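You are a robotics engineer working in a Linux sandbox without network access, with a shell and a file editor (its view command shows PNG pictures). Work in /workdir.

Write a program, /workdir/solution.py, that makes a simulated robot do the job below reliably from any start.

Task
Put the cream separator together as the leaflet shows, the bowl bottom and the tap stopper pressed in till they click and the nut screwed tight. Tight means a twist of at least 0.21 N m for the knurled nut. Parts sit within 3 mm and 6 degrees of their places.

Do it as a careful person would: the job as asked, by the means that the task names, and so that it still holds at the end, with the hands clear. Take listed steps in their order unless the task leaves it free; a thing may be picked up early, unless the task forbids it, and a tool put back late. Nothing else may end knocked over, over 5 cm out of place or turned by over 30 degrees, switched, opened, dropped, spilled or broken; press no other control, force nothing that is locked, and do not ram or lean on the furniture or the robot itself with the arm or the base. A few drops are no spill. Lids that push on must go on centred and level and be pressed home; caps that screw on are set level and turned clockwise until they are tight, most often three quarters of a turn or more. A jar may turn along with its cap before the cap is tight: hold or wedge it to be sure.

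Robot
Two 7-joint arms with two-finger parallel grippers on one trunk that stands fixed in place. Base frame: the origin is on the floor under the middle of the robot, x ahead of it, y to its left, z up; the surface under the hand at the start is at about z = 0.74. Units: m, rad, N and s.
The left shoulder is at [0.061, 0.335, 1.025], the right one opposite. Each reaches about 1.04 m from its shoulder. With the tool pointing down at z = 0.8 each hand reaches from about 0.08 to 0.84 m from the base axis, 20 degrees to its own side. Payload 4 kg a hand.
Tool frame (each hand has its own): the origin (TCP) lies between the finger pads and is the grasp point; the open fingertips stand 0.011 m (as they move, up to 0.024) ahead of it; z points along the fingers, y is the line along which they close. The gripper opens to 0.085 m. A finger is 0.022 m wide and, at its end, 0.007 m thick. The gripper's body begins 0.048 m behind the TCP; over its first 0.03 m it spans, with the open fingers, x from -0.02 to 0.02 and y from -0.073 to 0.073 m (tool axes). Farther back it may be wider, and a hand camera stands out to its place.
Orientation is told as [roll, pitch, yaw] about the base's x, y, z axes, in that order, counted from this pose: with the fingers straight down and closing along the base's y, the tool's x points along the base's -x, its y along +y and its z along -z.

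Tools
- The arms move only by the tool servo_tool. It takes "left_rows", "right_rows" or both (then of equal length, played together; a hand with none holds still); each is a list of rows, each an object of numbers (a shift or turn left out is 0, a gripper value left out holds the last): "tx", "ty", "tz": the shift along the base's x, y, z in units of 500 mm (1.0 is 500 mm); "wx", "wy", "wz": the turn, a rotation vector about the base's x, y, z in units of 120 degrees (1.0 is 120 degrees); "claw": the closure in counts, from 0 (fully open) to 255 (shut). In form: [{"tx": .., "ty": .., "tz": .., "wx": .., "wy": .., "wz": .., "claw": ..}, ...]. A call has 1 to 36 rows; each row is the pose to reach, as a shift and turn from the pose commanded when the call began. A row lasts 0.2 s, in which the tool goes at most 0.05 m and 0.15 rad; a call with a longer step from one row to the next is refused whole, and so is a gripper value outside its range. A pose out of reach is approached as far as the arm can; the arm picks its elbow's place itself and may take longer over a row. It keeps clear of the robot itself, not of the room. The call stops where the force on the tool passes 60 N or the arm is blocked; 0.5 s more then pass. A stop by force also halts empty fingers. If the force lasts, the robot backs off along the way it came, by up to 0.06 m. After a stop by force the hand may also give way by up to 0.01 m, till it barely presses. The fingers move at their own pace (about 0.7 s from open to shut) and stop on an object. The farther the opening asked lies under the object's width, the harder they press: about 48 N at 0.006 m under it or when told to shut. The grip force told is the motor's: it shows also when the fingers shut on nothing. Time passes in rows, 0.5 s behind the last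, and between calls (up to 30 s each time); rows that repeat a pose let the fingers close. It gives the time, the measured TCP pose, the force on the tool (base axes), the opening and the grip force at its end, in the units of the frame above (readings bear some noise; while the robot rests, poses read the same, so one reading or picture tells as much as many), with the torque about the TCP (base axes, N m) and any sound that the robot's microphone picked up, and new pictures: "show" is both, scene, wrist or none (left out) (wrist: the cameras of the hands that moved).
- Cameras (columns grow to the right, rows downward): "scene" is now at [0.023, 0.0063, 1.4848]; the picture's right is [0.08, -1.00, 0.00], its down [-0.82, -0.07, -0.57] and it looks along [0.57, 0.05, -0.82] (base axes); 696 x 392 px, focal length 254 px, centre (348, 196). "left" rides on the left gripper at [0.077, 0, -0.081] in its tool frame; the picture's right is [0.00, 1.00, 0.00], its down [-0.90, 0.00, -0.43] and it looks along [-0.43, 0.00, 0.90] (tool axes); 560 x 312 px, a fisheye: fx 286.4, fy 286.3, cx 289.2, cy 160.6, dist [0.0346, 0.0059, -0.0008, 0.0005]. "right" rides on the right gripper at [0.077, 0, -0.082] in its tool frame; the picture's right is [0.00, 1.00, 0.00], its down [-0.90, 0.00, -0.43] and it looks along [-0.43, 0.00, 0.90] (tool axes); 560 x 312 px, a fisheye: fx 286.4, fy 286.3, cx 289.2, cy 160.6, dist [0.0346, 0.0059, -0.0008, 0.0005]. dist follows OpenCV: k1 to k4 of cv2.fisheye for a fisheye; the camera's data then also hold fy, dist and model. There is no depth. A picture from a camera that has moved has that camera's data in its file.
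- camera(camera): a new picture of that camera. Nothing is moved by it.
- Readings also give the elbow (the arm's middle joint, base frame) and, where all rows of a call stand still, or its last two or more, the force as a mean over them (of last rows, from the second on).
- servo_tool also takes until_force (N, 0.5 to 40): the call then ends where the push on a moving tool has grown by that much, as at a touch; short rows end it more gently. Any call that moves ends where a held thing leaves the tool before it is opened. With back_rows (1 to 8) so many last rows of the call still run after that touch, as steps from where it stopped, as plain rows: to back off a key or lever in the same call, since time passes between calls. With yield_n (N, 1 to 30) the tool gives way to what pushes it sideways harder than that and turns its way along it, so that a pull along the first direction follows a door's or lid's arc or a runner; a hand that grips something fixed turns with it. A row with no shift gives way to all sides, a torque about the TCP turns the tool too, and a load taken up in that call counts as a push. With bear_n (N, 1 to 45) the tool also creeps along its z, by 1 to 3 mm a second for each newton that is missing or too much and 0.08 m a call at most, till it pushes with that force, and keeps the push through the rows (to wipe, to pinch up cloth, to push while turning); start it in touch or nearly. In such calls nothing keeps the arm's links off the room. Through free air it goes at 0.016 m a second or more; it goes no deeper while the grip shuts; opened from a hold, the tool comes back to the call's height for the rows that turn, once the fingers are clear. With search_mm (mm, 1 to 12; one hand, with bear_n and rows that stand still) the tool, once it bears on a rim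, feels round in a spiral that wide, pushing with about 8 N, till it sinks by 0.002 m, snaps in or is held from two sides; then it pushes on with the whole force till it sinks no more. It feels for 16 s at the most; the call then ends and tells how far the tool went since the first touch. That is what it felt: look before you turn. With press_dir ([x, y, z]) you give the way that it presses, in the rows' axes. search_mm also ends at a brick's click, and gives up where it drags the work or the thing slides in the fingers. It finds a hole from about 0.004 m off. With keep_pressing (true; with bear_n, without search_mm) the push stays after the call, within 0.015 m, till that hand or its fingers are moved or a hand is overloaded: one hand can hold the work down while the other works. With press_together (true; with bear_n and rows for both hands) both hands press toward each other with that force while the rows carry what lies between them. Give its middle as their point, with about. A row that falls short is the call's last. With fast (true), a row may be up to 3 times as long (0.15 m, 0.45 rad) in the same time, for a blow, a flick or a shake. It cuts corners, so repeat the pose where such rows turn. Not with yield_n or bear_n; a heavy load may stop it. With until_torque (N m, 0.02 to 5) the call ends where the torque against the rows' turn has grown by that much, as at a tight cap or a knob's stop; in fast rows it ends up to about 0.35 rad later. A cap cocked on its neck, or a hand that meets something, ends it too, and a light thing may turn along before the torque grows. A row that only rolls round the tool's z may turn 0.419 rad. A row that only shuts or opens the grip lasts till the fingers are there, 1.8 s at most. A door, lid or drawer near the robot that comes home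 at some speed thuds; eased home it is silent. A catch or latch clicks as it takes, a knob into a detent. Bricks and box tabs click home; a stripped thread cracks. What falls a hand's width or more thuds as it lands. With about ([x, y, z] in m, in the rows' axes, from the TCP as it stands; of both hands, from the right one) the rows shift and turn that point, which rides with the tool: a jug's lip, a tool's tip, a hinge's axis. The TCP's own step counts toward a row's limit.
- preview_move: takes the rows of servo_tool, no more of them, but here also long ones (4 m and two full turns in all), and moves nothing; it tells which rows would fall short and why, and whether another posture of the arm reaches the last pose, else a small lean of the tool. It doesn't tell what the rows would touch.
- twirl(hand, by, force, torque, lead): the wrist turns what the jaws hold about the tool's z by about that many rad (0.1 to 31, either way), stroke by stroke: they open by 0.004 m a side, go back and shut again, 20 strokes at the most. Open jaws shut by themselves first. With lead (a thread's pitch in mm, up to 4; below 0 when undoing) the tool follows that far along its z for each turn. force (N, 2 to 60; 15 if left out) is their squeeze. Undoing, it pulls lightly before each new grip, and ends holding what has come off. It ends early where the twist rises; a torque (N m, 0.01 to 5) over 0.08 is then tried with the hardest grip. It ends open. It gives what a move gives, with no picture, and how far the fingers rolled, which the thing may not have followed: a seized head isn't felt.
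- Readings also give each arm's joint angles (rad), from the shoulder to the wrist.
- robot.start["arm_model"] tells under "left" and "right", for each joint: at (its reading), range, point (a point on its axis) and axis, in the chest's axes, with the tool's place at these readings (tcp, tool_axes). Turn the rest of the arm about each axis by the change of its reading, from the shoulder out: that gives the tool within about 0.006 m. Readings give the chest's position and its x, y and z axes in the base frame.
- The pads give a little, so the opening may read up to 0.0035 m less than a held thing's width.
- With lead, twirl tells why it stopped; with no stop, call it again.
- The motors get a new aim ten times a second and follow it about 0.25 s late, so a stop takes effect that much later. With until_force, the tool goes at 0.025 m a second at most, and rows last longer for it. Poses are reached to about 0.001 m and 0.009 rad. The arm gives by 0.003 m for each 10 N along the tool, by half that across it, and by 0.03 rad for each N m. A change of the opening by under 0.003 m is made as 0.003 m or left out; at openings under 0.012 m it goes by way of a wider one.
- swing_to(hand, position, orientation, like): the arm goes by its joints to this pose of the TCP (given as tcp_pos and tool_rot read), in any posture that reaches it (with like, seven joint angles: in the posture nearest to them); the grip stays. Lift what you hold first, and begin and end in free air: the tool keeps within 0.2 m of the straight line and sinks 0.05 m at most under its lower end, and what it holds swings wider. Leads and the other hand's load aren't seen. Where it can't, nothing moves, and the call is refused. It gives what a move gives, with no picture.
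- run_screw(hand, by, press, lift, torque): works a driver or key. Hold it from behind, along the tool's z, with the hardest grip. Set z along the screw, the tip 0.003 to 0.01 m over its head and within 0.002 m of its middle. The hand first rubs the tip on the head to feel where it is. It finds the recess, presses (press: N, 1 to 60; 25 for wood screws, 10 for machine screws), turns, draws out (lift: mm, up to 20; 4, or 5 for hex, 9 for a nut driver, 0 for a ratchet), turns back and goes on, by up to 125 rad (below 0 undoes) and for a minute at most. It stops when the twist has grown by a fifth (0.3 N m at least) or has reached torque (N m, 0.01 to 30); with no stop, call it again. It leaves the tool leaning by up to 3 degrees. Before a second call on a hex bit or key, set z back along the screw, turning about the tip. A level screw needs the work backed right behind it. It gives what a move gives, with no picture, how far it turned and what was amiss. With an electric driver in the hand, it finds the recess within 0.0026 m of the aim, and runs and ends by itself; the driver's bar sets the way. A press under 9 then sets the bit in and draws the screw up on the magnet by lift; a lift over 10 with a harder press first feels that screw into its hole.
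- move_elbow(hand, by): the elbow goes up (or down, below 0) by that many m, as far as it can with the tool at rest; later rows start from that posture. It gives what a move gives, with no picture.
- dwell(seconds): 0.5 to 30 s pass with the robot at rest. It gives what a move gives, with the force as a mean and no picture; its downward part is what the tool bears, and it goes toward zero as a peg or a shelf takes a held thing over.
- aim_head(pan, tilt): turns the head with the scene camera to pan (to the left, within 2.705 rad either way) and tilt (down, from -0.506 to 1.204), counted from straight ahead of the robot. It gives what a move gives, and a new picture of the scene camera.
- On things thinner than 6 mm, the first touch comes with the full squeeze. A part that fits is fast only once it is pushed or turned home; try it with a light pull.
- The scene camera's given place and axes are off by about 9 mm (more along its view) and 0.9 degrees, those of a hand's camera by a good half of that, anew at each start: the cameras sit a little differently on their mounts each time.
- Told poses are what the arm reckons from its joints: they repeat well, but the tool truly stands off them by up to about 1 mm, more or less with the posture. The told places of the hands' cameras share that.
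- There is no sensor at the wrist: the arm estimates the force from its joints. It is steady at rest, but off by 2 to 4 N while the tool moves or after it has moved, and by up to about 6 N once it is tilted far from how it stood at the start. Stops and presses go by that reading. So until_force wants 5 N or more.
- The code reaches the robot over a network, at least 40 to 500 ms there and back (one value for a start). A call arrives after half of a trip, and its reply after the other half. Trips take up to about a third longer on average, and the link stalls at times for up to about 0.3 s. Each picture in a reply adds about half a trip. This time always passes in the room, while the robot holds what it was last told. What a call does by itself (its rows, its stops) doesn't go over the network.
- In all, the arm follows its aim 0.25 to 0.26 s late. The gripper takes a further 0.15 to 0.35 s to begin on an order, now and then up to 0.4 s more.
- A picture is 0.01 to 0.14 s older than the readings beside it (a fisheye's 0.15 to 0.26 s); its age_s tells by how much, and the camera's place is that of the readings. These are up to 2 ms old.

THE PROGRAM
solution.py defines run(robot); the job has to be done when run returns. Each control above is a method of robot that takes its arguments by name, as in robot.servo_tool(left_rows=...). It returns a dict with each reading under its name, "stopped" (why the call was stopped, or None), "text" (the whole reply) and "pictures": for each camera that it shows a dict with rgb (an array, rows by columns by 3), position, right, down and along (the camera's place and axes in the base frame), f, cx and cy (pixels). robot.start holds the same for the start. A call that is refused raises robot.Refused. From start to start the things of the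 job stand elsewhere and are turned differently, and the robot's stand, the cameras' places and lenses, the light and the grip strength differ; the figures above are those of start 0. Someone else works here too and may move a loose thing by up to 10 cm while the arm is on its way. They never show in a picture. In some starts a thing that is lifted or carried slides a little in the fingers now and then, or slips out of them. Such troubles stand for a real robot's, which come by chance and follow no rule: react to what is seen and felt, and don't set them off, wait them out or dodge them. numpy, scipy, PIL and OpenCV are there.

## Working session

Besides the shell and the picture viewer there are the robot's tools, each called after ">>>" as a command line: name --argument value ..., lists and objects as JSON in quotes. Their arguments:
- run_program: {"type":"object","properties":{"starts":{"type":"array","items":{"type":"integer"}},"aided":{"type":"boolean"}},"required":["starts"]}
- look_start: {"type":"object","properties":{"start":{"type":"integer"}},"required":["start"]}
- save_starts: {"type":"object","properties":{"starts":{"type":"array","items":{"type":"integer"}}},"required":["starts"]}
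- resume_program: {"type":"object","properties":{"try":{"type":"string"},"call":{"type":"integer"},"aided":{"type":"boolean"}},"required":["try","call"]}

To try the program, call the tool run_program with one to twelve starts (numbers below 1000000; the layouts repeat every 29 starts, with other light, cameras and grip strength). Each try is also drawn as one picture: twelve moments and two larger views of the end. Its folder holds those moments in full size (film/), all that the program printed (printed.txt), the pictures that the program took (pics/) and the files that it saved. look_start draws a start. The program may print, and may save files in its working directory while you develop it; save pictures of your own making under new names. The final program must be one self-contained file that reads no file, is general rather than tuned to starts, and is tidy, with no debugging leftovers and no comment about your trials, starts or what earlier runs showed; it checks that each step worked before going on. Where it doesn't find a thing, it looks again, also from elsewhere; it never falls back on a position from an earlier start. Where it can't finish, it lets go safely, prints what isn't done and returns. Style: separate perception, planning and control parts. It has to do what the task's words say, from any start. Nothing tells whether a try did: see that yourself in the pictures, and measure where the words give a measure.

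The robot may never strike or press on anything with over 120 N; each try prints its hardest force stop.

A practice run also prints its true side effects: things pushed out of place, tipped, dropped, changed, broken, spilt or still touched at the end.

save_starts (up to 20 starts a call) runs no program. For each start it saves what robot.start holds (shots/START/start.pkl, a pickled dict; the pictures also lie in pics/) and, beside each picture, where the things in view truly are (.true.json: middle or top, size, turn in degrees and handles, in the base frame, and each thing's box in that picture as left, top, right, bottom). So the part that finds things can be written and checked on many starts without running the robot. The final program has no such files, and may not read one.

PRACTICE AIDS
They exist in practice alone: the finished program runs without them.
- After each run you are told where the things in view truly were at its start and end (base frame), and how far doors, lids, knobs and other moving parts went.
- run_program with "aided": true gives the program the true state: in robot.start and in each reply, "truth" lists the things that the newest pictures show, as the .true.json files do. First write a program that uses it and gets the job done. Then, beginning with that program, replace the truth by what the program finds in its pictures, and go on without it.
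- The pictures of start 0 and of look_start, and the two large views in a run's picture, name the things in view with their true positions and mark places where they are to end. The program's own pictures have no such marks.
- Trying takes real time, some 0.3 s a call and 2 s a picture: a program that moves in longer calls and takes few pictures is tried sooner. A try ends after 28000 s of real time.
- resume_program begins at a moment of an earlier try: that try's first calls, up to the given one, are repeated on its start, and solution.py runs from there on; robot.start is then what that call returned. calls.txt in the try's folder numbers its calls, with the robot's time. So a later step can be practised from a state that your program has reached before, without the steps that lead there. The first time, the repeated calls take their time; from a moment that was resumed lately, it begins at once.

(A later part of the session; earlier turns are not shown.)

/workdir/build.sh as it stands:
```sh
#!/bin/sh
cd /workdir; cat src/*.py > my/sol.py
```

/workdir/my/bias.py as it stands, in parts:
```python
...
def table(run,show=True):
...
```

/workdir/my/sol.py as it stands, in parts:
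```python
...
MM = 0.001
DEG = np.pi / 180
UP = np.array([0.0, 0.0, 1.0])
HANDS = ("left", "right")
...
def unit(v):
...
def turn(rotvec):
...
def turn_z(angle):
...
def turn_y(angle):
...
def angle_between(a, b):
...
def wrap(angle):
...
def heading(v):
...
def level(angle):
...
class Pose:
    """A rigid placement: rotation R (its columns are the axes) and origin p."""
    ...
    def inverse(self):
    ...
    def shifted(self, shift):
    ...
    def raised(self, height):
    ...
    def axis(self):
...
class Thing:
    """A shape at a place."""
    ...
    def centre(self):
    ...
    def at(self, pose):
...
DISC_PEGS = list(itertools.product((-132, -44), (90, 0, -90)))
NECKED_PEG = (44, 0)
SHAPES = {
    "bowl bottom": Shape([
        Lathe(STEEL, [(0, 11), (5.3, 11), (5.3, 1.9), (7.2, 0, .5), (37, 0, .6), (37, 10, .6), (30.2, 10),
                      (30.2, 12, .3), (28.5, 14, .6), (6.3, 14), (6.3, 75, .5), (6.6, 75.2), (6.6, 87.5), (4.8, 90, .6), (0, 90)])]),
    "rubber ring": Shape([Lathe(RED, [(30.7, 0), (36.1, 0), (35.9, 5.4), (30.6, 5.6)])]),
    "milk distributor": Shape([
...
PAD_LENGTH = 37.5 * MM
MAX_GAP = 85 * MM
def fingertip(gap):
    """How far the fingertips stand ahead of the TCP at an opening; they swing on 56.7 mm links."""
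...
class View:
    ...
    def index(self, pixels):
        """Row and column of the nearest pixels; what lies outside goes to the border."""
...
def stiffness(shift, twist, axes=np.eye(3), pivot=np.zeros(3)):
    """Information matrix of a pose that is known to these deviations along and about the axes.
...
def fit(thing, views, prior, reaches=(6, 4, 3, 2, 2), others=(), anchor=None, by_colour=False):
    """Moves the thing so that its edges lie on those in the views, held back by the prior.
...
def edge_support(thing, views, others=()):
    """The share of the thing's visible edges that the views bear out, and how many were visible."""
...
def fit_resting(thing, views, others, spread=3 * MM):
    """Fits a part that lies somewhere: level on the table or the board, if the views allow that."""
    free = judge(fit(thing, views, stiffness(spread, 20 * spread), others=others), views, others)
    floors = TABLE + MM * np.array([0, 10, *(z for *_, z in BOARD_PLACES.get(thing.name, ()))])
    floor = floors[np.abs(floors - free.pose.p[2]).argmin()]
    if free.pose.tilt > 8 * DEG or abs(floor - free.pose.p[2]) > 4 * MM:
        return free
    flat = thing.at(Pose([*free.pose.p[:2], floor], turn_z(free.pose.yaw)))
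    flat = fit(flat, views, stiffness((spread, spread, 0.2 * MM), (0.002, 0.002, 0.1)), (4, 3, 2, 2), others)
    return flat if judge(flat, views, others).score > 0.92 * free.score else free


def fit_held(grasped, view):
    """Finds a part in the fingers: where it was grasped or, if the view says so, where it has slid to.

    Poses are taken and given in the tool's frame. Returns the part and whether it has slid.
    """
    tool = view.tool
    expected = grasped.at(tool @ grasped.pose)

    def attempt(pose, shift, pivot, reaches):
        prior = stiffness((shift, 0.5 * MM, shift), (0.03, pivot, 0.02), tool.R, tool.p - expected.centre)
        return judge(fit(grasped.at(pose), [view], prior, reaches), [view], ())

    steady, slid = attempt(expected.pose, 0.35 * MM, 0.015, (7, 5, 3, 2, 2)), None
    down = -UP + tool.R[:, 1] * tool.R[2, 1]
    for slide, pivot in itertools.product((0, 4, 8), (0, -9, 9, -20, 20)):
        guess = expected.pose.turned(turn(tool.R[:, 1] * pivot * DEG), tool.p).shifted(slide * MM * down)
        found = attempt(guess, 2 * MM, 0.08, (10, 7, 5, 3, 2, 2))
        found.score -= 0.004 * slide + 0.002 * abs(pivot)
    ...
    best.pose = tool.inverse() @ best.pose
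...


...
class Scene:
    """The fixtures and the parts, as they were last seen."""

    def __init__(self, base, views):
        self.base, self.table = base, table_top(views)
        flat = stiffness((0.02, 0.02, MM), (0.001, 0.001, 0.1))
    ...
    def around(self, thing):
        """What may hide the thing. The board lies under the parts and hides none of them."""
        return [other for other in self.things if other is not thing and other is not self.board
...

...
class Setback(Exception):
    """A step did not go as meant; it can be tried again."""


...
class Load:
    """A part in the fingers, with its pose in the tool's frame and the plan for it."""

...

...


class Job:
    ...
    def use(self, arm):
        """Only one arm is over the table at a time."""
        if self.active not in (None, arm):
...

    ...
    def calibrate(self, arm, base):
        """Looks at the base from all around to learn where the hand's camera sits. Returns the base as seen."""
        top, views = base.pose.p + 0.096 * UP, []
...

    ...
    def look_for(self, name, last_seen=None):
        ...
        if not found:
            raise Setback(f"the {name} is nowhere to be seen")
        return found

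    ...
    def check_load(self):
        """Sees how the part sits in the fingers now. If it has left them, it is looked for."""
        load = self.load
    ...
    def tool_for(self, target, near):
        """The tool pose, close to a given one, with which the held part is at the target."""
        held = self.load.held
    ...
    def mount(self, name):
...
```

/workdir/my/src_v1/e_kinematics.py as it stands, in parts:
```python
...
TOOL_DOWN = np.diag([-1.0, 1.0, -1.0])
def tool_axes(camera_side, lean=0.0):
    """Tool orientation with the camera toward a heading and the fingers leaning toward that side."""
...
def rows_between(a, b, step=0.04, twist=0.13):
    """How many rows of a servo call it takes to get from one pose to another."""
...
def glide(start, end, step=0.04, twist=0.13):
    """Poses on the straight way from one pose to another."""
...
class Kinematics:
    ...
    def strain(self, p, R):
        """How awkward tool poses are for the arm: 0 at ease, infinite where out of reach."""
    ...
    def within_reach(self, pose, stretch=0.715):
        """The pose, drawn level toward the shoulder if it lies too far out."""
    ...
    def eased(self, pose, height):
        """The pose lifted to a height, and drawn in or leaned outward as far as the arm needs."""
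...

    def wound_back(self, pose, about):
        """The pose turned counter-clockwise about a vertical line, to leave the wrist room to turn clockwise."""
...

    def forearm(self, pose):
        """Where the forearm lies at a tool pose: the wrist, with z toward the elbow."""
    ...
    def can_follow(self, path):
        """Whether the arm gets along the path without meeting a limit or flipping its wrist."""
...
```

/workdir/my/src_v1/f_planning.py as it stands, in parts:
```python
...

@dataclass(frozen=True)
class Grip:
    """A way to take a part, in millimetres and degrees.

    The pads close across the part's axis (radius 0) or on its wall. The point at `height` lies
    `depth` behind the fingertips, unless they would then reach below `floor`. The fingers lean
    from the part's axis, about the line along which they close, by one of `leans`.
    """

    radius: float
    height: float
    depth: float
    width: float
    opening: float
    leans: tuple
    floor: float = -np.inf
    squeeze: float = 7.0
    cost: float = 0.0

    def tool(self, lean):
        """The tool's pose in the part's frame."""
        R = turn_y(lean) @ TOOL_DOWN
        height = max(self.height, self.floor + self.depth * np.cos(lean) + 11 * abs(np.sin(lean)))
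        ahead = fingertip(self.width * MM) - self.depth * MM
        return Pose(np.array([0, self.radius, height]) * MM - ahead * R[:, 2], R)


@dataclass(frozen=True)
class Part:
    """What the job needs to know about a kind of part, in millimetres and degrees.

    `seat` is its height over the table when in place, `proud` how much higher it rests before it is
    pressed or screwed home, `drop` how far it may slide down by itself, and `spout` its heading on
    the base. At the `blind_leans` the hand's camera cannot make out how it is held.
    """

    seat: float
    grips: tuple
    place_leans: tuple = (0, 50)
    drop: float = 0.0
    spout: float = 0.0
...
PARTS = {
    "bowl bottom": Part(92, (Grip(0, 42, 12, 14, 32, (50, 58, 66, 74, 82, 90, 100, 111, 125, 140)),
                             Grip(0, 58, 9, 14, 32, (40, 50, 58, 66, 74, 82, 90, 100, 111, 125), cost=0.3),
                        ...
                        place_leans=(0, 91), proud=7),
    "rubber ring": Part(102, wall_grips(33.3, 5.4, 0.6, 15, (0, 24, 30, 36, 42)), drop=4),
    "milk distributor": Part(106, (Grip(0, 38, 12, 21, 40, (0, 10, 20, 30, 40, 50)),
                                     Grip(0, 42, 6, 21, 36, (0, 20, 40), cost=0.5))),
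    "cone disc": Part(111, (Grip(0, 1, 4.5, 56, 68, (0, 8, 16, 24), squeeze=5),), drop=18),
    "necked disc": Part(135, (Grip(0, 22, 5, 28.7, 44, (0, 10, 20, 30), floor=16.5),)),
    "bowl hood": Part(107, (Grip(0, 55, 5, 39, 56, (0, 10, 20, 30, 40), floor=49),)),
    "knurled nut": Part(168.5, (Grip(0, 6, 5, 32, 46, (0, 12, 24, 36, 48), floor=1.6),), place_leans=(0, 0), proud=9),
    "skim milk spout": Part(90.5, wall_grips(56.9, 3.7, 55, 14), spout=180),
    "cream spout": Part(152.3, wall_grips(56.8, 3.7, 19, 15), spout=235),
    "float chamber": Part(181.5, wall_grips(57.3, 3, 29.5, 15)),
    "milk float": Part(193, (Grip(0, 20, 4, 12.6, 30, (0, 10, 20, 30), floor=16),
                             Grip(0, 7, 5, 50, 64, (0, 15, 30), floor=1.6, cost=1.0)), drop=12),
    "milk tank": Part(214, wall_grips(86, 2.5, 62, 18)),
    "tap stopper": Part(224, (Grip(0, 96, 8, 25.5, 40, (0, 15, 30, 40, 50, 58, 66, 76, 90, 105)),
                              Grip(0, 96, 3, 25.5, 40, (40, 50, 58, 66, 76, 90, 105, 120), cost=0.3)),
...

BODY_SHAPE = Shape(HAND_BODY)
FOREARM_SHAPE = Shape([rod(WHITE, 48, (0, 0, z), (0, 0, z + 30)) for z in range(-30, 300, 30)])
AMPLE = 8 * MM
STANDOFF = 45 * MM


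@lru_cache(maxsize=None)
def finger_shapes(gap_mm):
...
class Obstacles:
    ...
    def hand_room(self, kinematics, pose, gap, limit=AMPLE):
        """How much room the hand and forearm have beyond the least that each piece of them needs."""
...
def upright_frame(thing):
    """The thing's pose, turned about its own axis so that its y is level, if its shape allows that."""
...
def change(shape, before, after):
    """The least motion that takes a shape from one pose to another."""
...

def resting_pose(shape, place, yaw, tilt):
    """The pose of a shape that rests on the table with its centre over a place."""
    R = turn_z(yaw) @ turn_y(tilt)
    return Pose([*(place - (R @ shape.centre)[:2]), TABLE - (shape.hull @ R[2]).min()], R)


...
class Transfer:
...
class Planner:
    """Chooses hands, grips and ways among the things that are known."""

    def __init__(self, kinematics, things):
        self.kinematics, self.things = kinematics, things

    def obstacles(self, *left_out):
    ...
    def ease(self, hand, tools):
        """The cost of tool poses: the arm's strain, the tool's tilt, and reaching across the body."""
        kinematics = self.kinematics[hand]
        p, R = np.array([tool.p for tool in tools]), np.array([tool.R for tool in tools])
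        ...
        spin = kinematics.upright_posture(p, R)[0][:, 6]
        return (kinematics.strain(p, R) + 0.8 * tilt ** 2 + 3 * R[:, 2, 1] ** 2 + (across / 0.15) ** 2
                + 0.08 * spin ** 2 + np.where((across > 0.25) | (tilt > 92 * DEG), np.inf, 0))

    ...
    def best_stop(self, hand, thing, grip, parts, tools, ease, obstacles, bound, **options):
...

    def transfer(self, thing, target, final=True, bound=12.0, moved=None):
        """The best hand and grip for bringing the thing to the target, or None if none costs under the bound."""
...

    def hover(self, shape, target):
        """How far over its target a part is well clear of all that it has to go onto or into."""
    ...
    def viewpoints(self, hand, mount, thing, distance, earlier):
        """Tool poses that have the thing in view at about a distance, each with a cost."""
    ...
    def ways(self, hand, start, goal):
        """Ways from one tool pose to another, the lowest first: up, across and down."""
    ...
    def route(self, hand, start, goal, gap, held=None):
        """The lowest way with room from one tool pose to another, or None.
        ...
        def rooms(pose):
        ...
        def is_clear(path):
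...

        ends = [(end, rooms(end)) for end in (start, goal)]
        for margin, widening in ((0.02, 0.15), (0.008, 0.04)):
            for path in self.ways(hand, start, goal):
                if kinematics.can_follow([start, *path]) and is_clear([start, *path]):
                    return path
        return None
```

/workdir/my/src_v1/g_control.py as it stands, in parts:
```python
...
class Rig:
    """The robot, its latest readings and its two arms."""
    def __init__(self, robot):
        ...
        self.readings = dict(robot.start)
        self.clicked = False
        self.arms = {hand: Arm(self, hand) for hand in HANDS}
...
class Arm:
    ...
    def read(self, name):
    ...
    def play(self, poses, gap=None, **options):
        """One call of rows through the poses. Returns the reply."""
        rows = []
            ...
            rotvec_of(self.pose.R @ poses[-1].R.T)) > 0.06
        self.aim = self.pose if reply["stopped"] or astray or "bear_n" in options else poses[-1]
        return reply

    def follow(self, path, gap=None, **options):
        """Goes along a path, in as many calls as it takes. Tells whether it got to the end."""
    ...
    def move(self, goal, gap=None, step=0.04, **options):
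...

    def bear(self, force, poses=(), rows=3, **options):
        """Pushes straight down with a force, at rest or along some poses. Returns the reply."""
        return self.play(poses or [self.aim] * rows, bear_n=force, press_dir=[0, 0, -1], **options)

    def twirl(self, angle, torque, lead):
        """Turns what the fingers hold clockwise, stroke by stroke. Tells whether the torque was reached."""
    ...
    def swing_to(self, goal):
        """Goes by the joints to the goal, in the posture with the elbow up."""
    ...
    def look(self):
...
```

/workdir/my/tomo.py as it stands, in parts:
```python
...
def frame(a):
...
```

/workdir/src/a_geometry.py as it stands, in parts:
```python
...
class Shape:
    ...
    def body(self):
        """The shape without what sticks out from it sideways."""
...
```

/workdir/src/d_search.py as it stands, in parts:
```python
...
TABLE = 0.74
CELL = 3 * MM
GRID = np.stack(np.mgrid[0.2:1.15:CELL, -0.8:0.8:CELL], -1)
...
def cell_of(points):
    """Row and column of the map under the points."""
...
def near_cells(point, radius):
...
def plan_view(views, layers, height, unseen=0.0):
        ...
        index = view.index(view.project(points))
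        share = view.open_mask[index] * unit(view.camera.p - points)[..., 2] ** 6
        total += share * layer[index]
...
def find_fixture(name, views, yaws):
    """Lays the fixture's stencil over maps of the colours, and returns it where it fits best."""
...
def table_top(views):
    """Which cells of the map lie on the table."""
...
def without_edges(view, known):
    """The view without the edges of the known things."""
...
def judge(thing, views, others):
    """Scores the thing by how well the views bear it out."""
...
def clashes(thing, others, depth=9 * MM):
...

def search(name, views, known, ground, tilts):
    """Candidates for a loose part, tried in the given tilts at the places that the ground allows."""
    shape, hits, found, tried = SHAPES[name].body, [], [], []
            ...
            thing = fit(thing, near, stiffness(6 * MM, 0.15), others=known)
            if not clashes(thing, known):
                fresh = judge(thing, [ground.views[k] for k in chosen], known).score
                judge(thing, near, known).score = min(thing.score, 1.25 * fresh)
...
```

```bash
cd /workdir; python3 - <<'E'
p='src/f_planning.py';s=open(p).read()
a=s.index('@dataclass(frozen=True)\nclass Grip');b=s.index('BODY_SHAPE =')
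s=s[:a]+'''@dataclass(frozen=True)
class Grip:
    """A way to take a part, in millimetres and degrees.

    The pads close across the part's axis (radius 0) or on its wall. The point at `height` lies
    `depth` behind the fingertips. With a `band` of heights, the fingertips stop short of its far end,
    and what they cover of it is centred. The fingers lean from the part's axis, about the line
    along which they close, by one of `leans`.
    """

    radius: float
    height: float
    depth: float
    width: float
    opening: float
    leans: tuple
    band: tuple = None
    squeeze: float = 7.0
    cost: float = 0.0

    @property
    def closed(self):
        """The opening that is asked for to hold the part, in metres."""
        return max(self.width - self.squeeze, 0) * MM

    def holds(self, gap):
        """Whether an opening of the closed fingers shows that the part is between them."""
        return self.closed + 0.35 * (self.width * MM - self.closed) < gap < (self.width + 4) * MM

    def tool(self, lean):
        """The tool's pose in the part's frame."""
        R = turn_y(lean * DEG) @ TOOL_DOWN
        tips = np.array([0, self.radius, self.height]) + self.depth * R[:, 2]
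        if self.band:
            pad = np.mgrid[-11:11.1:0.5, 0:1, -PAD_LENGTH / MM:0.1:0.5].reshape(3, -1).T @ R.T
            heights, (low, high) = tips[2] + pad[:, 2], self.band
            rise = max(low - heights.min(), 0) if abs(lean) <= 90 else min(high - heights.max(), 0)
            tips += (-tips[0] - pad[np.abs(heights + rise - (low + high) / 2) <= (high - low) / 2, 0].mean(), 0, rise)
        return Pose(tips * MM - fingertip(self.width * MM) * R[:, 2], R)


@dataclass(frozen=True)
class Part:
    """What the job needs to know about a kind of part, in millimetres and degrees.

    `seat` is its height over the table when in place, `proud` how much higher it rests before it is
    pressed or screwed home, `drop` how far it may slide down by itself, and `spout` its heading on
    the base. It is put there with a lean of at most `most_lean`; some leans have an extra cost.
    """

    seat: float
    grips: tuple
    most_lean: float = 50
    lean_costs: tuple = ()
    drop: float = 0.0
    spout: float = 0.0
    proud: float = 0.0


SIDEWAYS = (60, 75, 90, 105)
UPENDED = (120, 130, 140, 160, 180)


def wall_grips(radius, width, band, opening, leans=(0, 12, 24, 36, 48, 60), **options):
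    height = band[leans[0] > 90]
    return tuple(Grip(side * radius, height, 5, width, opening, leans, band, **options) for side in (-1, 1))


def skirt_grips(depth):
    return wall_grips(52.3, 3.5, (0, depth), 14, UPENDED, cost=1)


PARTS = {
    "bowl bottom": Part(92, (Grip(0, 42, 12, 14, 32, (50, 58, 66, 74, 82, 90, 100, 111, 125, 140)),
                             Grip(0, 58, 9, 14, 32, (40, 50, 58, 66, 74, 82, 90, 100, 111, 125), cost=0.3),
                             Grip(0, 72, 12, 14, 32, (0, 15, 30), cost=0.3),
                             Grip(0, 76, 8, 14, 28, (45, *SIDEWAYS, 120), cost=1.5),
                             Grip(0, 5, 6, 74, 85, (105, *UPENDED), cost=2)), most_lean=91, proud=7),
    "rubber ring": Part(102, wall_grips(33.3, 5.4, (0.6, 5.6), 15, (0, 24, 30, 36, 42, 52, 62)), drop=4),
    "milk distributor": Part(106, (Grip(0, 38, 12, 21, 40, (0, 10, 20, 30, 40, 50, *SIDEWAYS)),
                                     Grip(0, 42, 6, 21, 36, (0, 20, 40, *SIDEWAYS, 120), cost=0.5),
                                     Grip(0, 1, 4.5, 54, 66, (105, *UPENDED), squeeze=5, cost=1))),
    "cone disc": Part(111, (Grip(0, 1, 4.5, 56, 68, (0, 8, 16, 24, *SIDEWAYS, *UPENDED), squeeze=5),
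                            Grip(0, 1, 4.5, 56, 64, (0, 15, 30, 45), (-0.3, 2), squeeze=5, cost=0.6)), drop=18),
    "necked disc": Part(135, (Grip(0, 22, 5, 28.7, 44, (0, 10, 20, 30, 45), (16.5, 28.4)),
                              Grip(0, 27, 5, 28.7, 44, SIDEWAYS, cost=1),
                              Grip(0, 1, 4.5, 56, 68, (*SIDEWAYS, *UPENDED), squeeze=5, cost=1))),
    "bowl hood": Part(107, (Grip(0, 55, 5, 39, 56, (0, 10, 20, 30, 40), (49, 61.5)),
                            Grip(0, 58, 6, 39, 56, SIDEWAYS, cost=1),
                            Grip(0, 14, 10, 72, 85, (0, 30, *SIDEWAYS, *UPENDED), cost=1.5))),
    "knurled nut": Part(168.5, (Grip(0, 6.5, 5, 32, 46, (0, 3, 6, 9, 24, 36, 48, 132, 140, 160, 180), (1.6, 11.4)),
                                Grip(0, 6.5, 6, 32, 46, (*SIDEWAYS, 120))),
                        most_lean=9, lean_costs=((3, 1.2), (6, 2.4), (9, 3.6)), proud=9),
    "skim milk spout": Part(90.5, (*wall_grips(56.9, 3.7, (55, 67.6), 14), *skirt_grips(5.5),
                                   *wall_grips(54.7, 7.8, (0, 24), 18, UPENDED)), spout=180),
    "cream spout": Part(152.3, (*wall_grips(56.8, 3.7, (19, 35.4), 15), *skirt_grips(5.5)), spout=235),
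    "float chamber": Part(181.5, (*wall_grips(57.3, 3, (29.5, 39.2), 15), *skirt_grips(5.5))),
    "milk float": Part(193, (Grip(0, 20, 4, 12.6, 30, (0, 10, 20, 30, 45), (16, 24.2)),
                             Grip(0, 7, 5, 50, 64, (0, 15, 30), (1.6, 12), cost=1),
                             Grip(0, 6, 5, 50, 64, (*SIDEWAYS, *UPENDED), cost=1)), drop=12),
    "milk tank": Part(214, (*wall_grips(86, 2.5, (62, 92.5), 18), *skirt_grips(3.4))),
    "tap stopper": Part(224, (Grip(0, 96, 8, 25.5, 40, (0, 15, 30, 40, 50, 58, 66, 76, 90, 105)),
                              Grip(0, 96, 3, 25.5, 40, (40, 50, 58, 66, 76, 90, 105, 120), cost=0.3),
                              *(Grip(0, height, 3, 12, 26, (70, 90, 110, 130, 160, 180), cost=2) for height in (25, 60))),
                        most_lean=67, lean_costs=((30, 2), (40, 2), (50, 2)), proud=7),
}

TURNS = [Pose(R=turn_z(angle)) for angle in np.arange(0, 360, 15) * DEG]
'''+s[b:]

s=s.replace('''def resting_pose(shape, place, yaw, tilt):
    """The pose of a shape that rests on the table with its centre over a place."""
    R = turn_z(yaw) @ turn_y(tilt)
    return Pose([*(place - (R @ shape.centre)[:2]), TABLE - (shape.hull @ R[2]).min()], R)
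''','''def resting_pose(shape, R):
    """The pose of a turned shape that rests on the table, with its centre over the base frame's origin."""
    return Pose([*-(R @ shape.centre)[:2], TABLE - (shape.hull @ R[2]).min()], R)
''')
s=s.replace('''    def __init__(self, kinematics, things):
        self.kinematics, self.things = kinematics, things
''','''    def __init__(self, kinematics, things, shunned):
        self.kinematics, self.things, self.shunned = kinematics, things, shunned
''')
s=s.replace('''        """The cost of tool poses: the arm's strain, the tool's tilt, and reaching across the body."""
''','''        """The cost of tool poses: the arm's strain, the tool's tilt, reaching across, and past trouble."""
''')
s=s.replace('''        return (kinematics.strain(p, R) + 0.8 * tilt ** 2 + 3 * R[:, 2, 1] ** 2 + (across / 0.15) ** 2
''','''        trouble = sum(2 * np.exp(-((p - pose.p) ** 2).sum(1) / 0.1 ** 2 - ((R - pose.R) ** 2).sum((1, 2)) / 0.3)
                      for side, pose in self.shunned if side == hand)
        return (kinematics.strain(p, R) + 0.8 * tilt ** 2 + 3 * R[:, 2, 1] ** 2 + (across / 0.15) ** 2 + trouble
''')
a=s.index('    def transfer(self');b=s.index('    def hover(self')
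s=s[:a]+'''    def grasps(self, part):
        """Every hand, grip and lean for a part, with the tool's pose in the part's frame."""
        for grip in part.grips:
            for lean in sorted({sign * lean for lean in grip.leans for sign in (-1, 1)} - {-180}):
                yield from ((hand, grip, lean, grip.tool(lean)) for hand in HANDS)

    def to_seat(self, thing, seat, bound=14.0, moved=None):
        """The best hand and grip for bringing the thing to its seat, or None if none costs under the bound."""
        part, start = PARTS[thing.name], upright_frame(thing)
        obstacles = self.obstacles(thing, moved)
        spins, azimuths = (TURNS, TURNS[:1]) if thing.shape.symmetric else (TURNS[:1], TURNS)
        picks, places = [start @ spin for spin in spins], [seat @ spin for spin in spins]
        options = []
        for (hand, grip, lean, held), azimuth in itertools.product(self.grasps(part), azimuths):
            if abs(lean) <= part.most_lean:
                tools = [[pose @ azimuth @ held for pose in poses] for poses in (picks, places)]
                ease = [self.ease(hand, poses) for poses in tools]
                ease[1] += dict(part.lean_costs).get(abs(lean), 0)
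                options.append((grip.cost + ease[0].min() + ease[1].min(), hand, grip, tools, ease))
        best = None
        for least, hand, grip, tools, ease in sorted(options, key=lambda option: option[0]):
            if least >= bound:
                break
            place = self.best_stop(hand, thing, grip, places, tools[1], ease[1], obstacles,
                                   bound - grip.cost - ease[0].min(), most_drop=part.drop * MM, straight_up=True)
            pick = place and self.best_stop(hand, thing, grip, picks, tools[0], ease[0], obstacles,
                                            bound - grip.cost - place.cost)
            if pick and grip.cost + pick.cost + place.cost < bound:
                best = Transfer(hand, grip, pick, place, grip.cost + pick.cost + place.cost)
                bound = best.cost - 0.2
        return best

    def free_places(self, thing, region, count=4):
        """Clear spots on the table, well apart, the handiest first."""
        taken, places = (~region).astype(np.uint8), []
        for other in self.things:
            if other is not thing:
                cells = np.array(cell_of(other.pose.place(other.shape.hull))[::-1], np.int32).T
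                cv2.fillConvexPoly(taken, cv2.convexHull(np.ascontiguousarray(cells)), 1)
        room = cv2.distanceTransform(1 - taken, cv2.DIST_L2, 3) * CELL - thing.shape.radius
        reach = np.min([np.linalg.norm(GRID - k.shoulder[:2], axis=2) for k in self.kinematics.values()], axis=0)
        worth = (np.minimum(room, 0.08) - 0.6 * np.maximum(np.abs(reach - 0.5) - 0.08, 0)
                 - 0.1 * np.linalg.norm(GRID - thing.centre[:2], axis=2))
        worth[room < 0.012] = -np.inf
        while len(places) < count and np.isfinite(worth.max()):
            places.append(GRID.reshape(-1, 2)[worth.argmax()])
            worth[near_cells(places[-1], 0.12)] = -np.inf
        return places

    def settings(self, hand, thing, grip, held, places):
        """Poses of a part and of the tool that holds it, with costs, for leaving the part at some places.

        It is left as it usually rests, or so tilted that it falls into that attitude, or else as it lies now.
        """
        rest = RESTING_TILTS[thing.name][0] if thing.name == "tap stopper" else 0
        tilts = {**{rest + tilt: 2 * (tilt / 45) ** 2 for tilt in (0, 15, 30, 45, 55)}, round(thing.pose.tilt / DEG): 6}
        tilts[rest] = 0
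        square = turn_z(np.pi / 2 - heading(held.R[:, 1]))
        hand_points = np.vstack([BODY_SHAPE.hull, finger_shapes(grip.opening)[1].hull])
        moves = [Pose([*place, 0]) @ spin for place in places for spin in TURNS[::2]]
        parts, tools, costs = [], [], []
        for (tilt, cost), sign in itertools.product(tilts.items(), (-1, 1)):
            part = resting_pose(thing.shape, turn_y(sign * tilt * DEG) @ square)
            tool = part @ held
            drop = max(0, TABLE + 6 * MM - tool.place(hand_points)[:, 2].min())
            if drop < MOST_DROP and tool.axis[2] < 0.05:
                parts += [move @ part for move in moves]
                tools += [move @ tool for move in moves]
                costs += [cost + drop / 0.03 + 0.3 * k for k in range(len(places)) for _ in TURNS[::2]]
        return parts, tools, self.ease(hand, tools) + costs if tools else np.array([np.inf])

    def set_down(self, hand, thing, grip, held, places, bound=20.0):
        """The best stop for leaving a thing, which is held in a given way, at one of some free places."""
        return self.best_stop(hand, thing, grip, *self.settings(hand, thing, grip, held, places),
                              self.obstacles(thing), bound, most_drop=MOST_DROP, straight_up=True)

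    def to_table(self, thing, region, bound=20.0):
        """The best hand and grip for moving the thing to a free place and righting it, or None."""
        start, obstacles, places = upright_frame(thing), self.obstacles(thing), self.free_places(thing, region)
        options, best = [], None
        for hand, grip, _, held in self.grasps(PARTS[thing.name]):
            tools = [start @ spin @ held for spin in TURNS]
            ease = self.ease(hand, tools)
            if ease.min() < bound:
                rest = grip.cost + self.settings(hand, thing, grip, held, places)[2].min()
                options.append((ease.min() + rest, rest, hand, grip, tools, ease))
        for least, rest, hand, grip, tools, ease in sorted(options, key=lambda option: option[0]):
            if least >= bound:
                break
            pick = self.best_stop(hand, thing, grip, [start] * len(tools), tools, ease, obstacles, bound - rest)
            place = pick and self.set_down(hand, thing, grip, start.inverse() @ pick.tool, places,
                                           bound - grip.cost - pick.cost)
            if place and grip.cost + pick.cost + place.cost < bound:
                best = Transfer(hand, grip, pick, place, grip.cost + pick.cost + place.cost, final=False)
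                bound = best.cost - 0.2
        return best

    def next_transfer(self, thing, seat, region):
        """Brings the thing to its seat or, if that is too awkward, to where it can be taken better."""
        direct = self.to_seat(thing, seat)
        if not direct:
            return self.to_table(thing, region)
        spare = direct.cost - DETOUR_COST
        first = spare > 0 and self.to_table(thing, region, spare)
        worthwhile = first and self.to_seat(thing.at(first.place.part), seat, spare - first.cost, moved=thing)
        return first if worthwhile else direct

    def press(self, point):
        """A hand, and a pose in which its shut fingertips rest on a point, as upright as the arm allows."""
        obstacles, choices = self.obstacles(), []
        for hand, side, lean in itertools.product(HANDS, range(0, 360, 30), range(-30, 31, 5)):
            R = tool_axes(side * DEG, lean * DEG)
            tool = Pose(point - R @ (-np.clip(lean / 20, -1, 1) * 9 * MM, 0, fingertip(0)), R)
            cost = self.ease(hand, [tool, tool.raised(STANDOFF)]).mean() + 0.15 * abs(lean)
            choices.append((cost, hand, tool))
        for cost, hand, tool in sorted(choices, key=lambda choice: choice[0]):
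            if np.isfinite(cost) and obstacles.hand_room(self.kinematics[hand], tool.raised(0.012), 0.0) > 0:
                return hand, tool
        return None, None

'''+s[b:]
s=s.replace("STANDOFF = 45 * MM\n","STANDOFF = 45 * MM\nMOST_DROP = 40 * MM\nDETOUR_COST = 4.0\n")
s=s.replace('''        ends = [(end, rooms(end)) for end in (start, goal)]
        for margin, widening in ((0.02, 0.15), (0.008, 0.04)):
            for path in self.ways(hand, start, goal):
                if kinematics.can_follow([start, *path]) and is_clear([start, *path]):
                    return path
        return None
''','''        def way_out(end):
            """The poses that lead sideways from an end to where the way up is free."""
            for distance, angle in [(0, 0), *itertools.product((0.025, 0.05, 0.08, 0.12), range(0, 360, 30))]:
                aside = [end, *glide(end, end.shifted(distance * level(angle * DEG)), 0.015)]
                path = aside + glide(aside[-1], kinematics.eased(aside[-1], end.p[2] + 0.12), 0.025)
                if kinematics.can_follow(path) and is_clear(path):
                    return aside
            return [end]

        ends = [(end, rooms(end)) for end in (start, goal)]
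        for margin, widening, dodge in ((0.02, 0.15, False), (0.008, 0.04, False), (0.005, 0.03, True), (0, 0, True)):
            first, last = (way_out(end) if dodge else [end] for end in (start, goal))
            for middle in self.ways(hand, first[-1], last[-1]):
                path = [*first, *middle, *last[-2::-1]]
                if kinematics.can_follow(path) and is_clear(path):
                    return path[1:]
        return None
''')
open(p,'w').write(s)

p='src/e_kinematics.py';s=open(p).read()
a=s.index('    def wound_back');b=s.index('    def forearm')
s=s[:a]+s[b:]
open(p,'w').write(s)

p='src/g_control.py';s=open(p).read()
s=s.replace('''    def bear(self, force, poses=(), rows=3, **options):
        """Pushes straight down with a force, at rest or along some poses. Returns the reply."""
        return self.play(poses or [self.aim] * rows, bear_n=force, press_dir=[0, 0, -1], **options)
''','''    def bear(self, force, rows=3, **options):
        """Pushes straight down with a force. The arm gives twice as much along the tool as across it."""
        way = unit(-UP - self.aim.axis * self.aim.axis[2])
        self.play([self.aim] * rows, bear_n=force, press_dir=way.tolist(), **options)
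''')
s=s.replace('''        """One call of rows through the poses. Returns the reply."""''','''        """One call of rows through the poses."""''').replace('''        self.aim = self.pose if reply["stopped"] or astray or "bear_n" in options else poses[-1]
        return reply
''','''        self.aim = self.pose if reply["stopped"] or astray or "bear_n" in options else poses[-1]
''')
open(p,'w').write(s)
E
cat > src/d_tracking.py <<'E'


# ======================================================================================
# Perception: keeping track of the parts
# ======================================================================================

SURE = 0.42
BOARD_PLACES = {"cone disc": [(*peg, 21.5) for peg in DISC_PEGS], "necked disc": [(*NECKED_PEG, 21.5)],
                "rubber ring": [(44, -90, 20)]}
RESTING_TILTS = {  # in the order in which the parts are searched for: the most telling first
    "milk tank": (0,), "skim milk spout": (0,), "cream spout": (0,), "float chamber": (0,), "bowl hood": (0, 12),
    "milk distributor": (0, 20), "milk float": (0,), "tap stopper": (87, 78, 99), "bowl bottom": (111, 117, 105),
    "knurled nut": (0,), "necked disc": (0,), "rubber ring": (0,), "cone disc": (0,)}


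def all_tilts(name):
    return range(0, 91 if name == "rubber ring" else 181, 10 if SHAPES[name].radius > 0.045 else 15)


def alike(a, b, distance, angle):
    return a.name == b.name and np.linalg.norm(a.centre - b.centre) < distance and angle_between(
        a.pose.axis, b.pose.axis) < angle


def fit_resting(thing, views, others, spread=3 * MM):
    """Fits a part that lies somewhere: level on the table or the board, if the views allow that."""
    free = judge(fit(thing, views, stiffness(spread, 20 * spread), others=others), views, others)
    floors = TABLE + MM * np.array([0, 10, *(z for *_, z in BOARD_PLACES.get(thing.name, ()))])
    floor = floors[np.abs(floors - free.pose.p[2]).argmin()]
    if free.pose.tilt > 8 * DEG or abs(floor - free.pose.p[2]) > 4 * MM:
        return free
    flat = thing.at(Pose([*free.pose.p[:2], floor], turn_z(free.pose.yaw)))
    flat = fit(flat, views, stiffness((spread, spread, 0.2 * MM), (0.002, 0.002, 0.1)), (4, 3, 2, 2), others)
    return flat if judge(flat, views, others).score > 0.92 * free.score else free


def fit_fallen(thing, views, others):
    """Fits a part that may lie in any way: near its first estimate, or the other way up."""
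    poses = [thing.pose]
    if thing.shape.symmetric and thing.name != "rubber ring":
        poses.append(thing.pose.turned(turn(np.pi * thing.pose.R[:, 0]), thing.centre))
    starts = [pose.raised(rise * MM) for pose in poses for rise in (0, -6, 6)]
    rough = [fit(thing.at(pose), views, stiffness(6 * MM, 0.15), (12, 8, 6), others) for pose in starts]
    return max((fit_resting(found, views, others) for found in rough), key=lambda found: found.score)


def fit_held(grasped, view):
    """Finds a part in the fingers: where it was grasped or, if the view says so, where it has slid to.

    Poses are taken and given in the tool's frame. Returns the part and whether it has slid.
    """
    tool = view.tool
    expected = grasped.at(tool @ grasped.pose)
    down = -UP + tool.R[:, 1] * tool.R[2, 1]

    def attempt(pose, shift, pivot, reaches):
        prior = stiffness((shift, 0.5 * MM, shift), (0.03, pivot, 0.02), tool.R, tool.p - expected.centre)
        return judge(fit(grasped.at(pose), [view], prior, reaches), [view], ())

    def slipped(slide, pivot):
        guess = expected.pose.turned(turn(tool.R[:, 1] * pivot * DEG), tool.p).shifted(slide * MM * down)
        found = attempt(guess, 2 * MM, 0.08, (10, 7, 5, 3, 2, 2))
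        found.score -= min(0.004 * slide + 0.002 * abs(pivot), 0.1)
        return found

    best = steady = attempt(expected.pose, 0.35 * MM, 0.015, (7, 5, 3, 2, 2))
    for slides, pivots in (((0, 4, 8), (0, -9, 9, -20, 20)), ((0, 7, 14, 22), (0, -30, 30, -45, 45, -60, 60))):
        found = max((slipped(*pair) for pair in itertools.product(slides, pivots)), key=lambda thing: thing.score)
        if found.score > max(steady.score + 0.1, best.score, 0.8 * SURE):
            best = found
        if best.score > SURE:
            break
    best.pose = tool.inverse() @ best.pose
    return best, best is not steady


def fit_seated(thing, views, others):
    """Finds a part that was put on its seat: there, or caught somewhere above or beside it."""
    shifts = [rise * UP for rise in (0, -4, 4, 8, 12, 17)] + [6 * level(angle) + 2 * UP for angle in range(6)]
    best = None
    for shift in shifts:
        found = fit(thing.at(thing.pose.shifted(shift * MM)), views, stiffness(2 * MM, 0.05), others=others)
        judge(found, views, others).score -= 0.05 * shift.any()
        best = found if best is None or found.score > best.score else best
    return best


class Scene:
    """The fixtures and the parts, as they were last seen.

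    Parts are `loose`, `mounted`, or `missing` from where they were. `phantoms` were taken for parts but are none.
    """

    def __init__(self, base, views):
        self.base, self.table = base, table_top(views)
        flat = stiffness((0.02, 0.02, MM), (0.001, 0.001, 0.1))
        board = fit(find_fixture("board", views, np.arange(0, 360, 4) * DEG), views, flat, (8, 5, 3), [base],
                    by_colour=True)
        self.board = fit(board, views, flat, (3, 2, 2), [base])
        self.leaflet = find_fixture("leaflet", views, np.arange(-46, 47, 2) * DEG)
        self.loose, self.mounted, self.missing, self.phantoms = [], [], [], []
        for name, places in BOARD_PLACES.items():
            for place in places:
                expected = Thing(name, SHAPES[name], Pose(self.board.pose.place(np.multiply(place, MM))))
                found = fit_resting(expected, views, [base], 2 * MM)
                self.loose += [found] * (found.score > 0.8 * SURE)
        for name, tilts in RESTING_TILTS.items():
            if sum(thing.name == name for thing in self.loose) < len(BOARD_PLACES.get(name, [name])):
                found = self.search(name, views, OpenGround, self.table, tilts)
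                if found and found.score > SURE:
                    self.loose.append(fit_resting(found, views, self.around(found)))

    @property
    def things(self):
        return [self.base, self.board, self.leaflet, *self.mounted, *self.loose]

    def around(self, thing):
        """What may hide the thing. The board lies under the parts and hides none of them."""
        return [other for other in self.things if other is not thing and other is not self.board
                and np.linalg.norm(other.centre - thing.centre) < other.shape.radius + thing.shape.radius + 0.15]

    def is_new(self, thing):
        return not (any(alike(thing, other, 2.5 * MM, 10 * DEG) for other in self.things)
                    or any(alike(thing, other, 5 * MM, 15 * DEG) for other in self.phantoms))

    def search(self, name, views, ground, region, tilts):
        """The likeliest pose of a part in a region, on one kind of ground, or None."""
        return search(name, views, self.things, ground(views, self.things, region), tilts, self.is_new)

    def bears_out(self, thing, views):
        """Whether the views show the thing by edges that no other thing explains."""
        others = self.around(thing)
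        fresh = judge(thing.at(thing.pose), [without_edges(view, others) for view in views], others)
        return min(thing.score, 1.25 * fresh.score) > SURE and self.is_new(thing)

    def confirm(self, thing, views, latest):
        """Brings a loose thing's pose up to date. It counts as missing if the latest views show that it has gone."""
        others = self.around(thing)
        found = fit_resting(thing, views, others)
        if judge(found, latest, others).score > 0.7 * SURE:
            thing.pose, thing.score = found.pose, found.score
        elif edge_support(thing, latest, others)[1] > 40 * len(latest):
            self.loose.remove(thing)
            self.missing.append(thing)
E
python3 - <<'E'
p='/workdir/src/d_search.py';s=open(p).read()
s=s.replace('''def search(name, views, known, ground, tilts):
    """Candidates for a loose part, tried in the given tilts at the places that the ground allows."""''','''def search(name, views, known, ground, tilts, is_new):
    """The best candidate for a loose part, tried in the given tilts at the places that the ground allows."""''')
s=s.replace("            if not clashes(thing, known):\n","            if is_new(thing) and not clashes(thing, known):\n")
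open(p,'w').write(s)
E
cat > src/h_job.py <<'E'


# ======================================================================================
# The job
# ======================================================================================

STEPS = ("bowl bottom", "rubber ring", "milk distributor", *["cone disc"] * 6, "necked disc", "bowl hood",
         "knurled nut", "skim milk spout", "cream spout", "float chamber", "milk float", "milk tank", "tap stopper")
CLICKING = ("bowl bottom", "tap stopper")
ATTEMPTS = 14
DISC_PITCH = 4 * MM
TOUCH = 8.0
NUT_TORQUE = 0.35
NUT_LEAD = 1.2 * MM
TALLEST_PART = 0.1


class Setback(Exception):
    """A step did not go as meant; it can be tried again."""


@dataclass
class Load:
    """A part in the fingers, with its pose in the tool's frame and the plan for it."""

    arm: Arm
    plan: Transfer
    grasped: Thing
    held: Thing
    setbacks: int = 0

    @property
    def thing(self):
        return self.held.at(self.arm.pose @ self.held.pose)


class Job:
    def __init__(self, robot):
        self.rig = Rig(robot)
        self.arms = self.rig.arms
        self.scene = self.active = self.load = None
        self.spindle, self.shunned, self.surveys = {}, [], 0

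    @property
    def planner(self):
        return Planner({hand: arm.kinematics for hand, arm in self.arms.items()}, self.scene.things, self.shunned)

    def setback(self, what, arm, pose):
        """A setback that later plans keep away from the tool pose for."""
        self.shunned.append((arm.hand, pose))
        return Setback(what)

    # ---------------------------------------------------------------- getting about

    def go(self, arm, goal, gap=None):
        """Takes the arm, and what it holds, to a pose by a way with room. An empty hand feels its way down."""
        self.use(arm)
        held = self.load and self.load.held
        path = self.planner.route(arm.hand, arm.aim, goal, max(arm.gap, gap or 0), held)
        if path is None:
            raise self.setback("no way has enough room", arm, goal)
        free = len(path)
        while not held and free and path[free - 1].p[2] < TABLE + TALLEST_PART + fingertip(0):
            free -= 1
        if arm.follow(path[:free], gap) and arm.follow(path[free:], gap, until_force=2 * TOUCH):
            return
        if held:
            self.check_grip()
        arm.move(arm.kinematics.eased(arm.aim, arm.aim.p[2] + STANDOFF), step=0.02)
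        raise self.setback("the arm was stopped on its way", arm, goal)

    def use(self, arm):
        """Only one arm is over the table at a time."""
        if self.active not in (None, arm):
            self.go(self.active, self.active.parking)
            self.active.swing_to(self.active.parking)
        self.active = arm

    # ---------------------------------------------------------------- looking

    def survey(self, arm):
        """Pictures of the arm's half of the table from high above, each time from a little elsewhere."""
        views, shift = [], (0, 0.04, -0.04)[self.surveys // 2 % 3]
        for x, y, lean in ((0.52, 0.42, 20), (0.76, 0.42, 28), (0.76, 0.12, 28), (0.52, 0.12, 20)):
            R = tool_axes(0, lean * DEG)
            eye = np.array([x - abs(shift), (y + shift) * arm.side, TABLE + 0.46])
            arm.move(Pose(eye - R @ arm.mount.p, R))
            views.append(arm.look())
        arm.move(arm.parking)
        self.surveys += 1
        return views

    def calibrate(self, arm, base):
        """Looks at the base from all around to learn where the hand's camera sits. Returns the base as seen."""
        top, views = base.pose.p + 0.096 * UP, []
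        outward = heading(top - arm.kinematics.shoulder)
        above = arm.kinematics.within_reach(Pose(top + 0.25 * UP, tool_axes(outward, 10 * DEG)))
        arm.move(above)
        for side, lean, ahead in ((0, 25, 0.11), (75, 15, 0.09), (130, -15, 0.09), (0, 10, 0.07), (-75, 15, 0.09),
                                  (-130, -15, 0.09)):
            R = turn(level(outward - np.pi / 2) * 12 * DEG * (side != 0)) @ tool_axes(outward + side * DEG, lean * DEG)
            arm.move(arm.kinematics.within_reach(Pose(top - ahead * R[:, 2], R)), MAX_GAP if side else 0.03)
            views.append(arm.look())
        arm.move(above)
        arm.move(arm.parking)
        base = base.at(base.pose)
        calibrate(arm.mount, views, [base], [stiffness((0.02, 0.02, 0.5 * MM), (0.002, 0.002, 0.1))], views[:2])
        return judge(base, views, ())

    def take_stock(self):
        """Finds the base, calibrates both cameras on it, and notes where everything lies."""
        for arm in self.arms.values():
            if not self.surveys:
                arm.move(arm.aim.raised(max(0.0, TABLE + 0.38 - arm.aim.p[2])))
                arm.swing_to(arm.parking) or arm.move(arm.parking)
        views = [view for arm in self.arms.values() for view in self.survey(arm)]
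        base = find_fixture("base", views, np.arange(0, 360, 10) * DEG)
        print(f"  base stencil {base.score:.2f}")
        seen = {hand: self.calibrate(arm, base) for hand, arm in self.arms.items()}
        print(f"  base seen {[round(found.score, 2) for found in seen.values()]}")
        for view in views:
            vars(view).pop("open_mask", None)
        self.spindle = {hand: found.pose.p[:2] for hand, found in seen.items()}
        base.pose = Pose([*np.mean(list(self.spindle.values()), axis=0), TABLE],
                         turn_z(heading(sum(found.pose.R[:, 0] for found in seen.values()))))
        self.scene = Scene(base, views)

    def inspect(self, thing, views, count, distance=0.14, loyalty=0.7):
        """Adds pictures of the thing, from sides that the views lack, till there are so many."""
        while len(views) < count:
            choices = [(cost + (3 if views else loyalty) * (arm is not self.active), arm, pose)
                       for arm in self.arms.values()
                       for cost, pose in self.planner.viewpoints(arm.hand, arm.mount, thing, distance, views)]
            if not choices:
                raise Setback(f"the {thing.name} is out of the cameras' reach")
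            _, arm, pose = min(choices, key=lambda choice: choice[0])
            self.go(arm, pose, MAX_GAP)
            views.append(arm.look())
        return views

    def places_to_search(self, name, last_seen):
        """Takes pictures of ever wider places. Yields them, each time with a region and a kind of ground."""
        scene = self.scene
        if last_seen is not None:
            spot = Thing(name, SHAPES[name], Pose([*last_seen[:2], TABLE + 0.03]))
            views = self.inspect(spot, [], 3, 0.28)
            for thing in [thing for thing in scene.loose if np.linalg.norm(thing.centre - spot.centre) < 0.2]:
                scene.confirm(thing, views, views)
            yield views, OpenGround, scene.table & near_cells(last_seen, 0.22)
            yield views, Ledges, near_cells(last_seen, 0.16)
        views = []
        for arm in self.arms.values():
            self.go(arm, arm.parking, MAX_GAP)
            views += self.survey(arm)
        yield views, OpenGround, scene.table
        yield views, Ledges, scene.table
        for angle in np.arange(45, 360, 90) * DEG:
            foot = scene.base.pose.p + 0.07 * level(angle)
            views = self.inspect(Thing(name, SHAPES[name], Pose(foot)), [], 2, 0.18)
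            for ground in (OpenGround, Ledges):
                yield views, ground, near_cells(foot, 0.08)

    def look_for(self, name, last_seen=None):
        """Searches for a part till a close look bears it out, and notes it."""
        scene = self.scene
        if last_seen is not None and name == self.due and np.linalg.norm((last_seen - scene.base.pose.p)[:2]) < 0.1:
            expected = Thing(name, SHAPES[name], self.seat(name))
            views = self.inspect(expected, [], 2, 0.1)
            found = fit_seated(expected, views, scene.around(expected))
            if scene.bears_out(found, views):
                return scene.loose.append(found)
        for views, ground, region in self.places_to_search(name, last_seen):
            found = scene.search(name, views, ground, region, all_tilts(name))
            if found and found.score > 0.7 * SURE:
                views = self.inspect(found, [], 2)
                found = fit_fallen(found, views, scene.around(found))
                if scene.bears_out(found, views):
                    return scene.loose.append(found)
        raise Setback(f"the {name} is nowhere to be seen")

    def check_around(self, thing, views):
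        """Brings the thing and its neighbours up to date with the last of the views."""
        for other in list(self.scene.loose):
            if np.linalg.norm(other.centre - thing.centre) < other.shape.radius + thing.shape.radius + 0.04:
                self.scene.confirm(other, views, views[-1:])
        if self.scene.missing:
            raise self.setback(f"the {self.scene.missing[0].name} is not where it was", self.active, self.active.aim)

    # ---------------------------------------------------------------- taking and putting

    @property
    def due(self):
        return STEPS[len(self.scene.mounted)]

    def seat(self, name, hand=None):
        """Where the part belongs, as one hand or both have measured it."""
        base, part = self.scene.base.pose, PARTS[name]
        height = part.seat * MM + DISC_PITCH * sum(thing.name == name for thing in self.scene.mounted)
        return Pose([*self.spindle.get(hand, base.p[:2]), TABLE + height], turn_z(base.yaw + part.spout * DEG))

    def sits(self, thing, proud=0.0):
        """Whether the thing is on its seat, or no more than so many millimetres proud of it."""
        seat = self.seat(thing.name)
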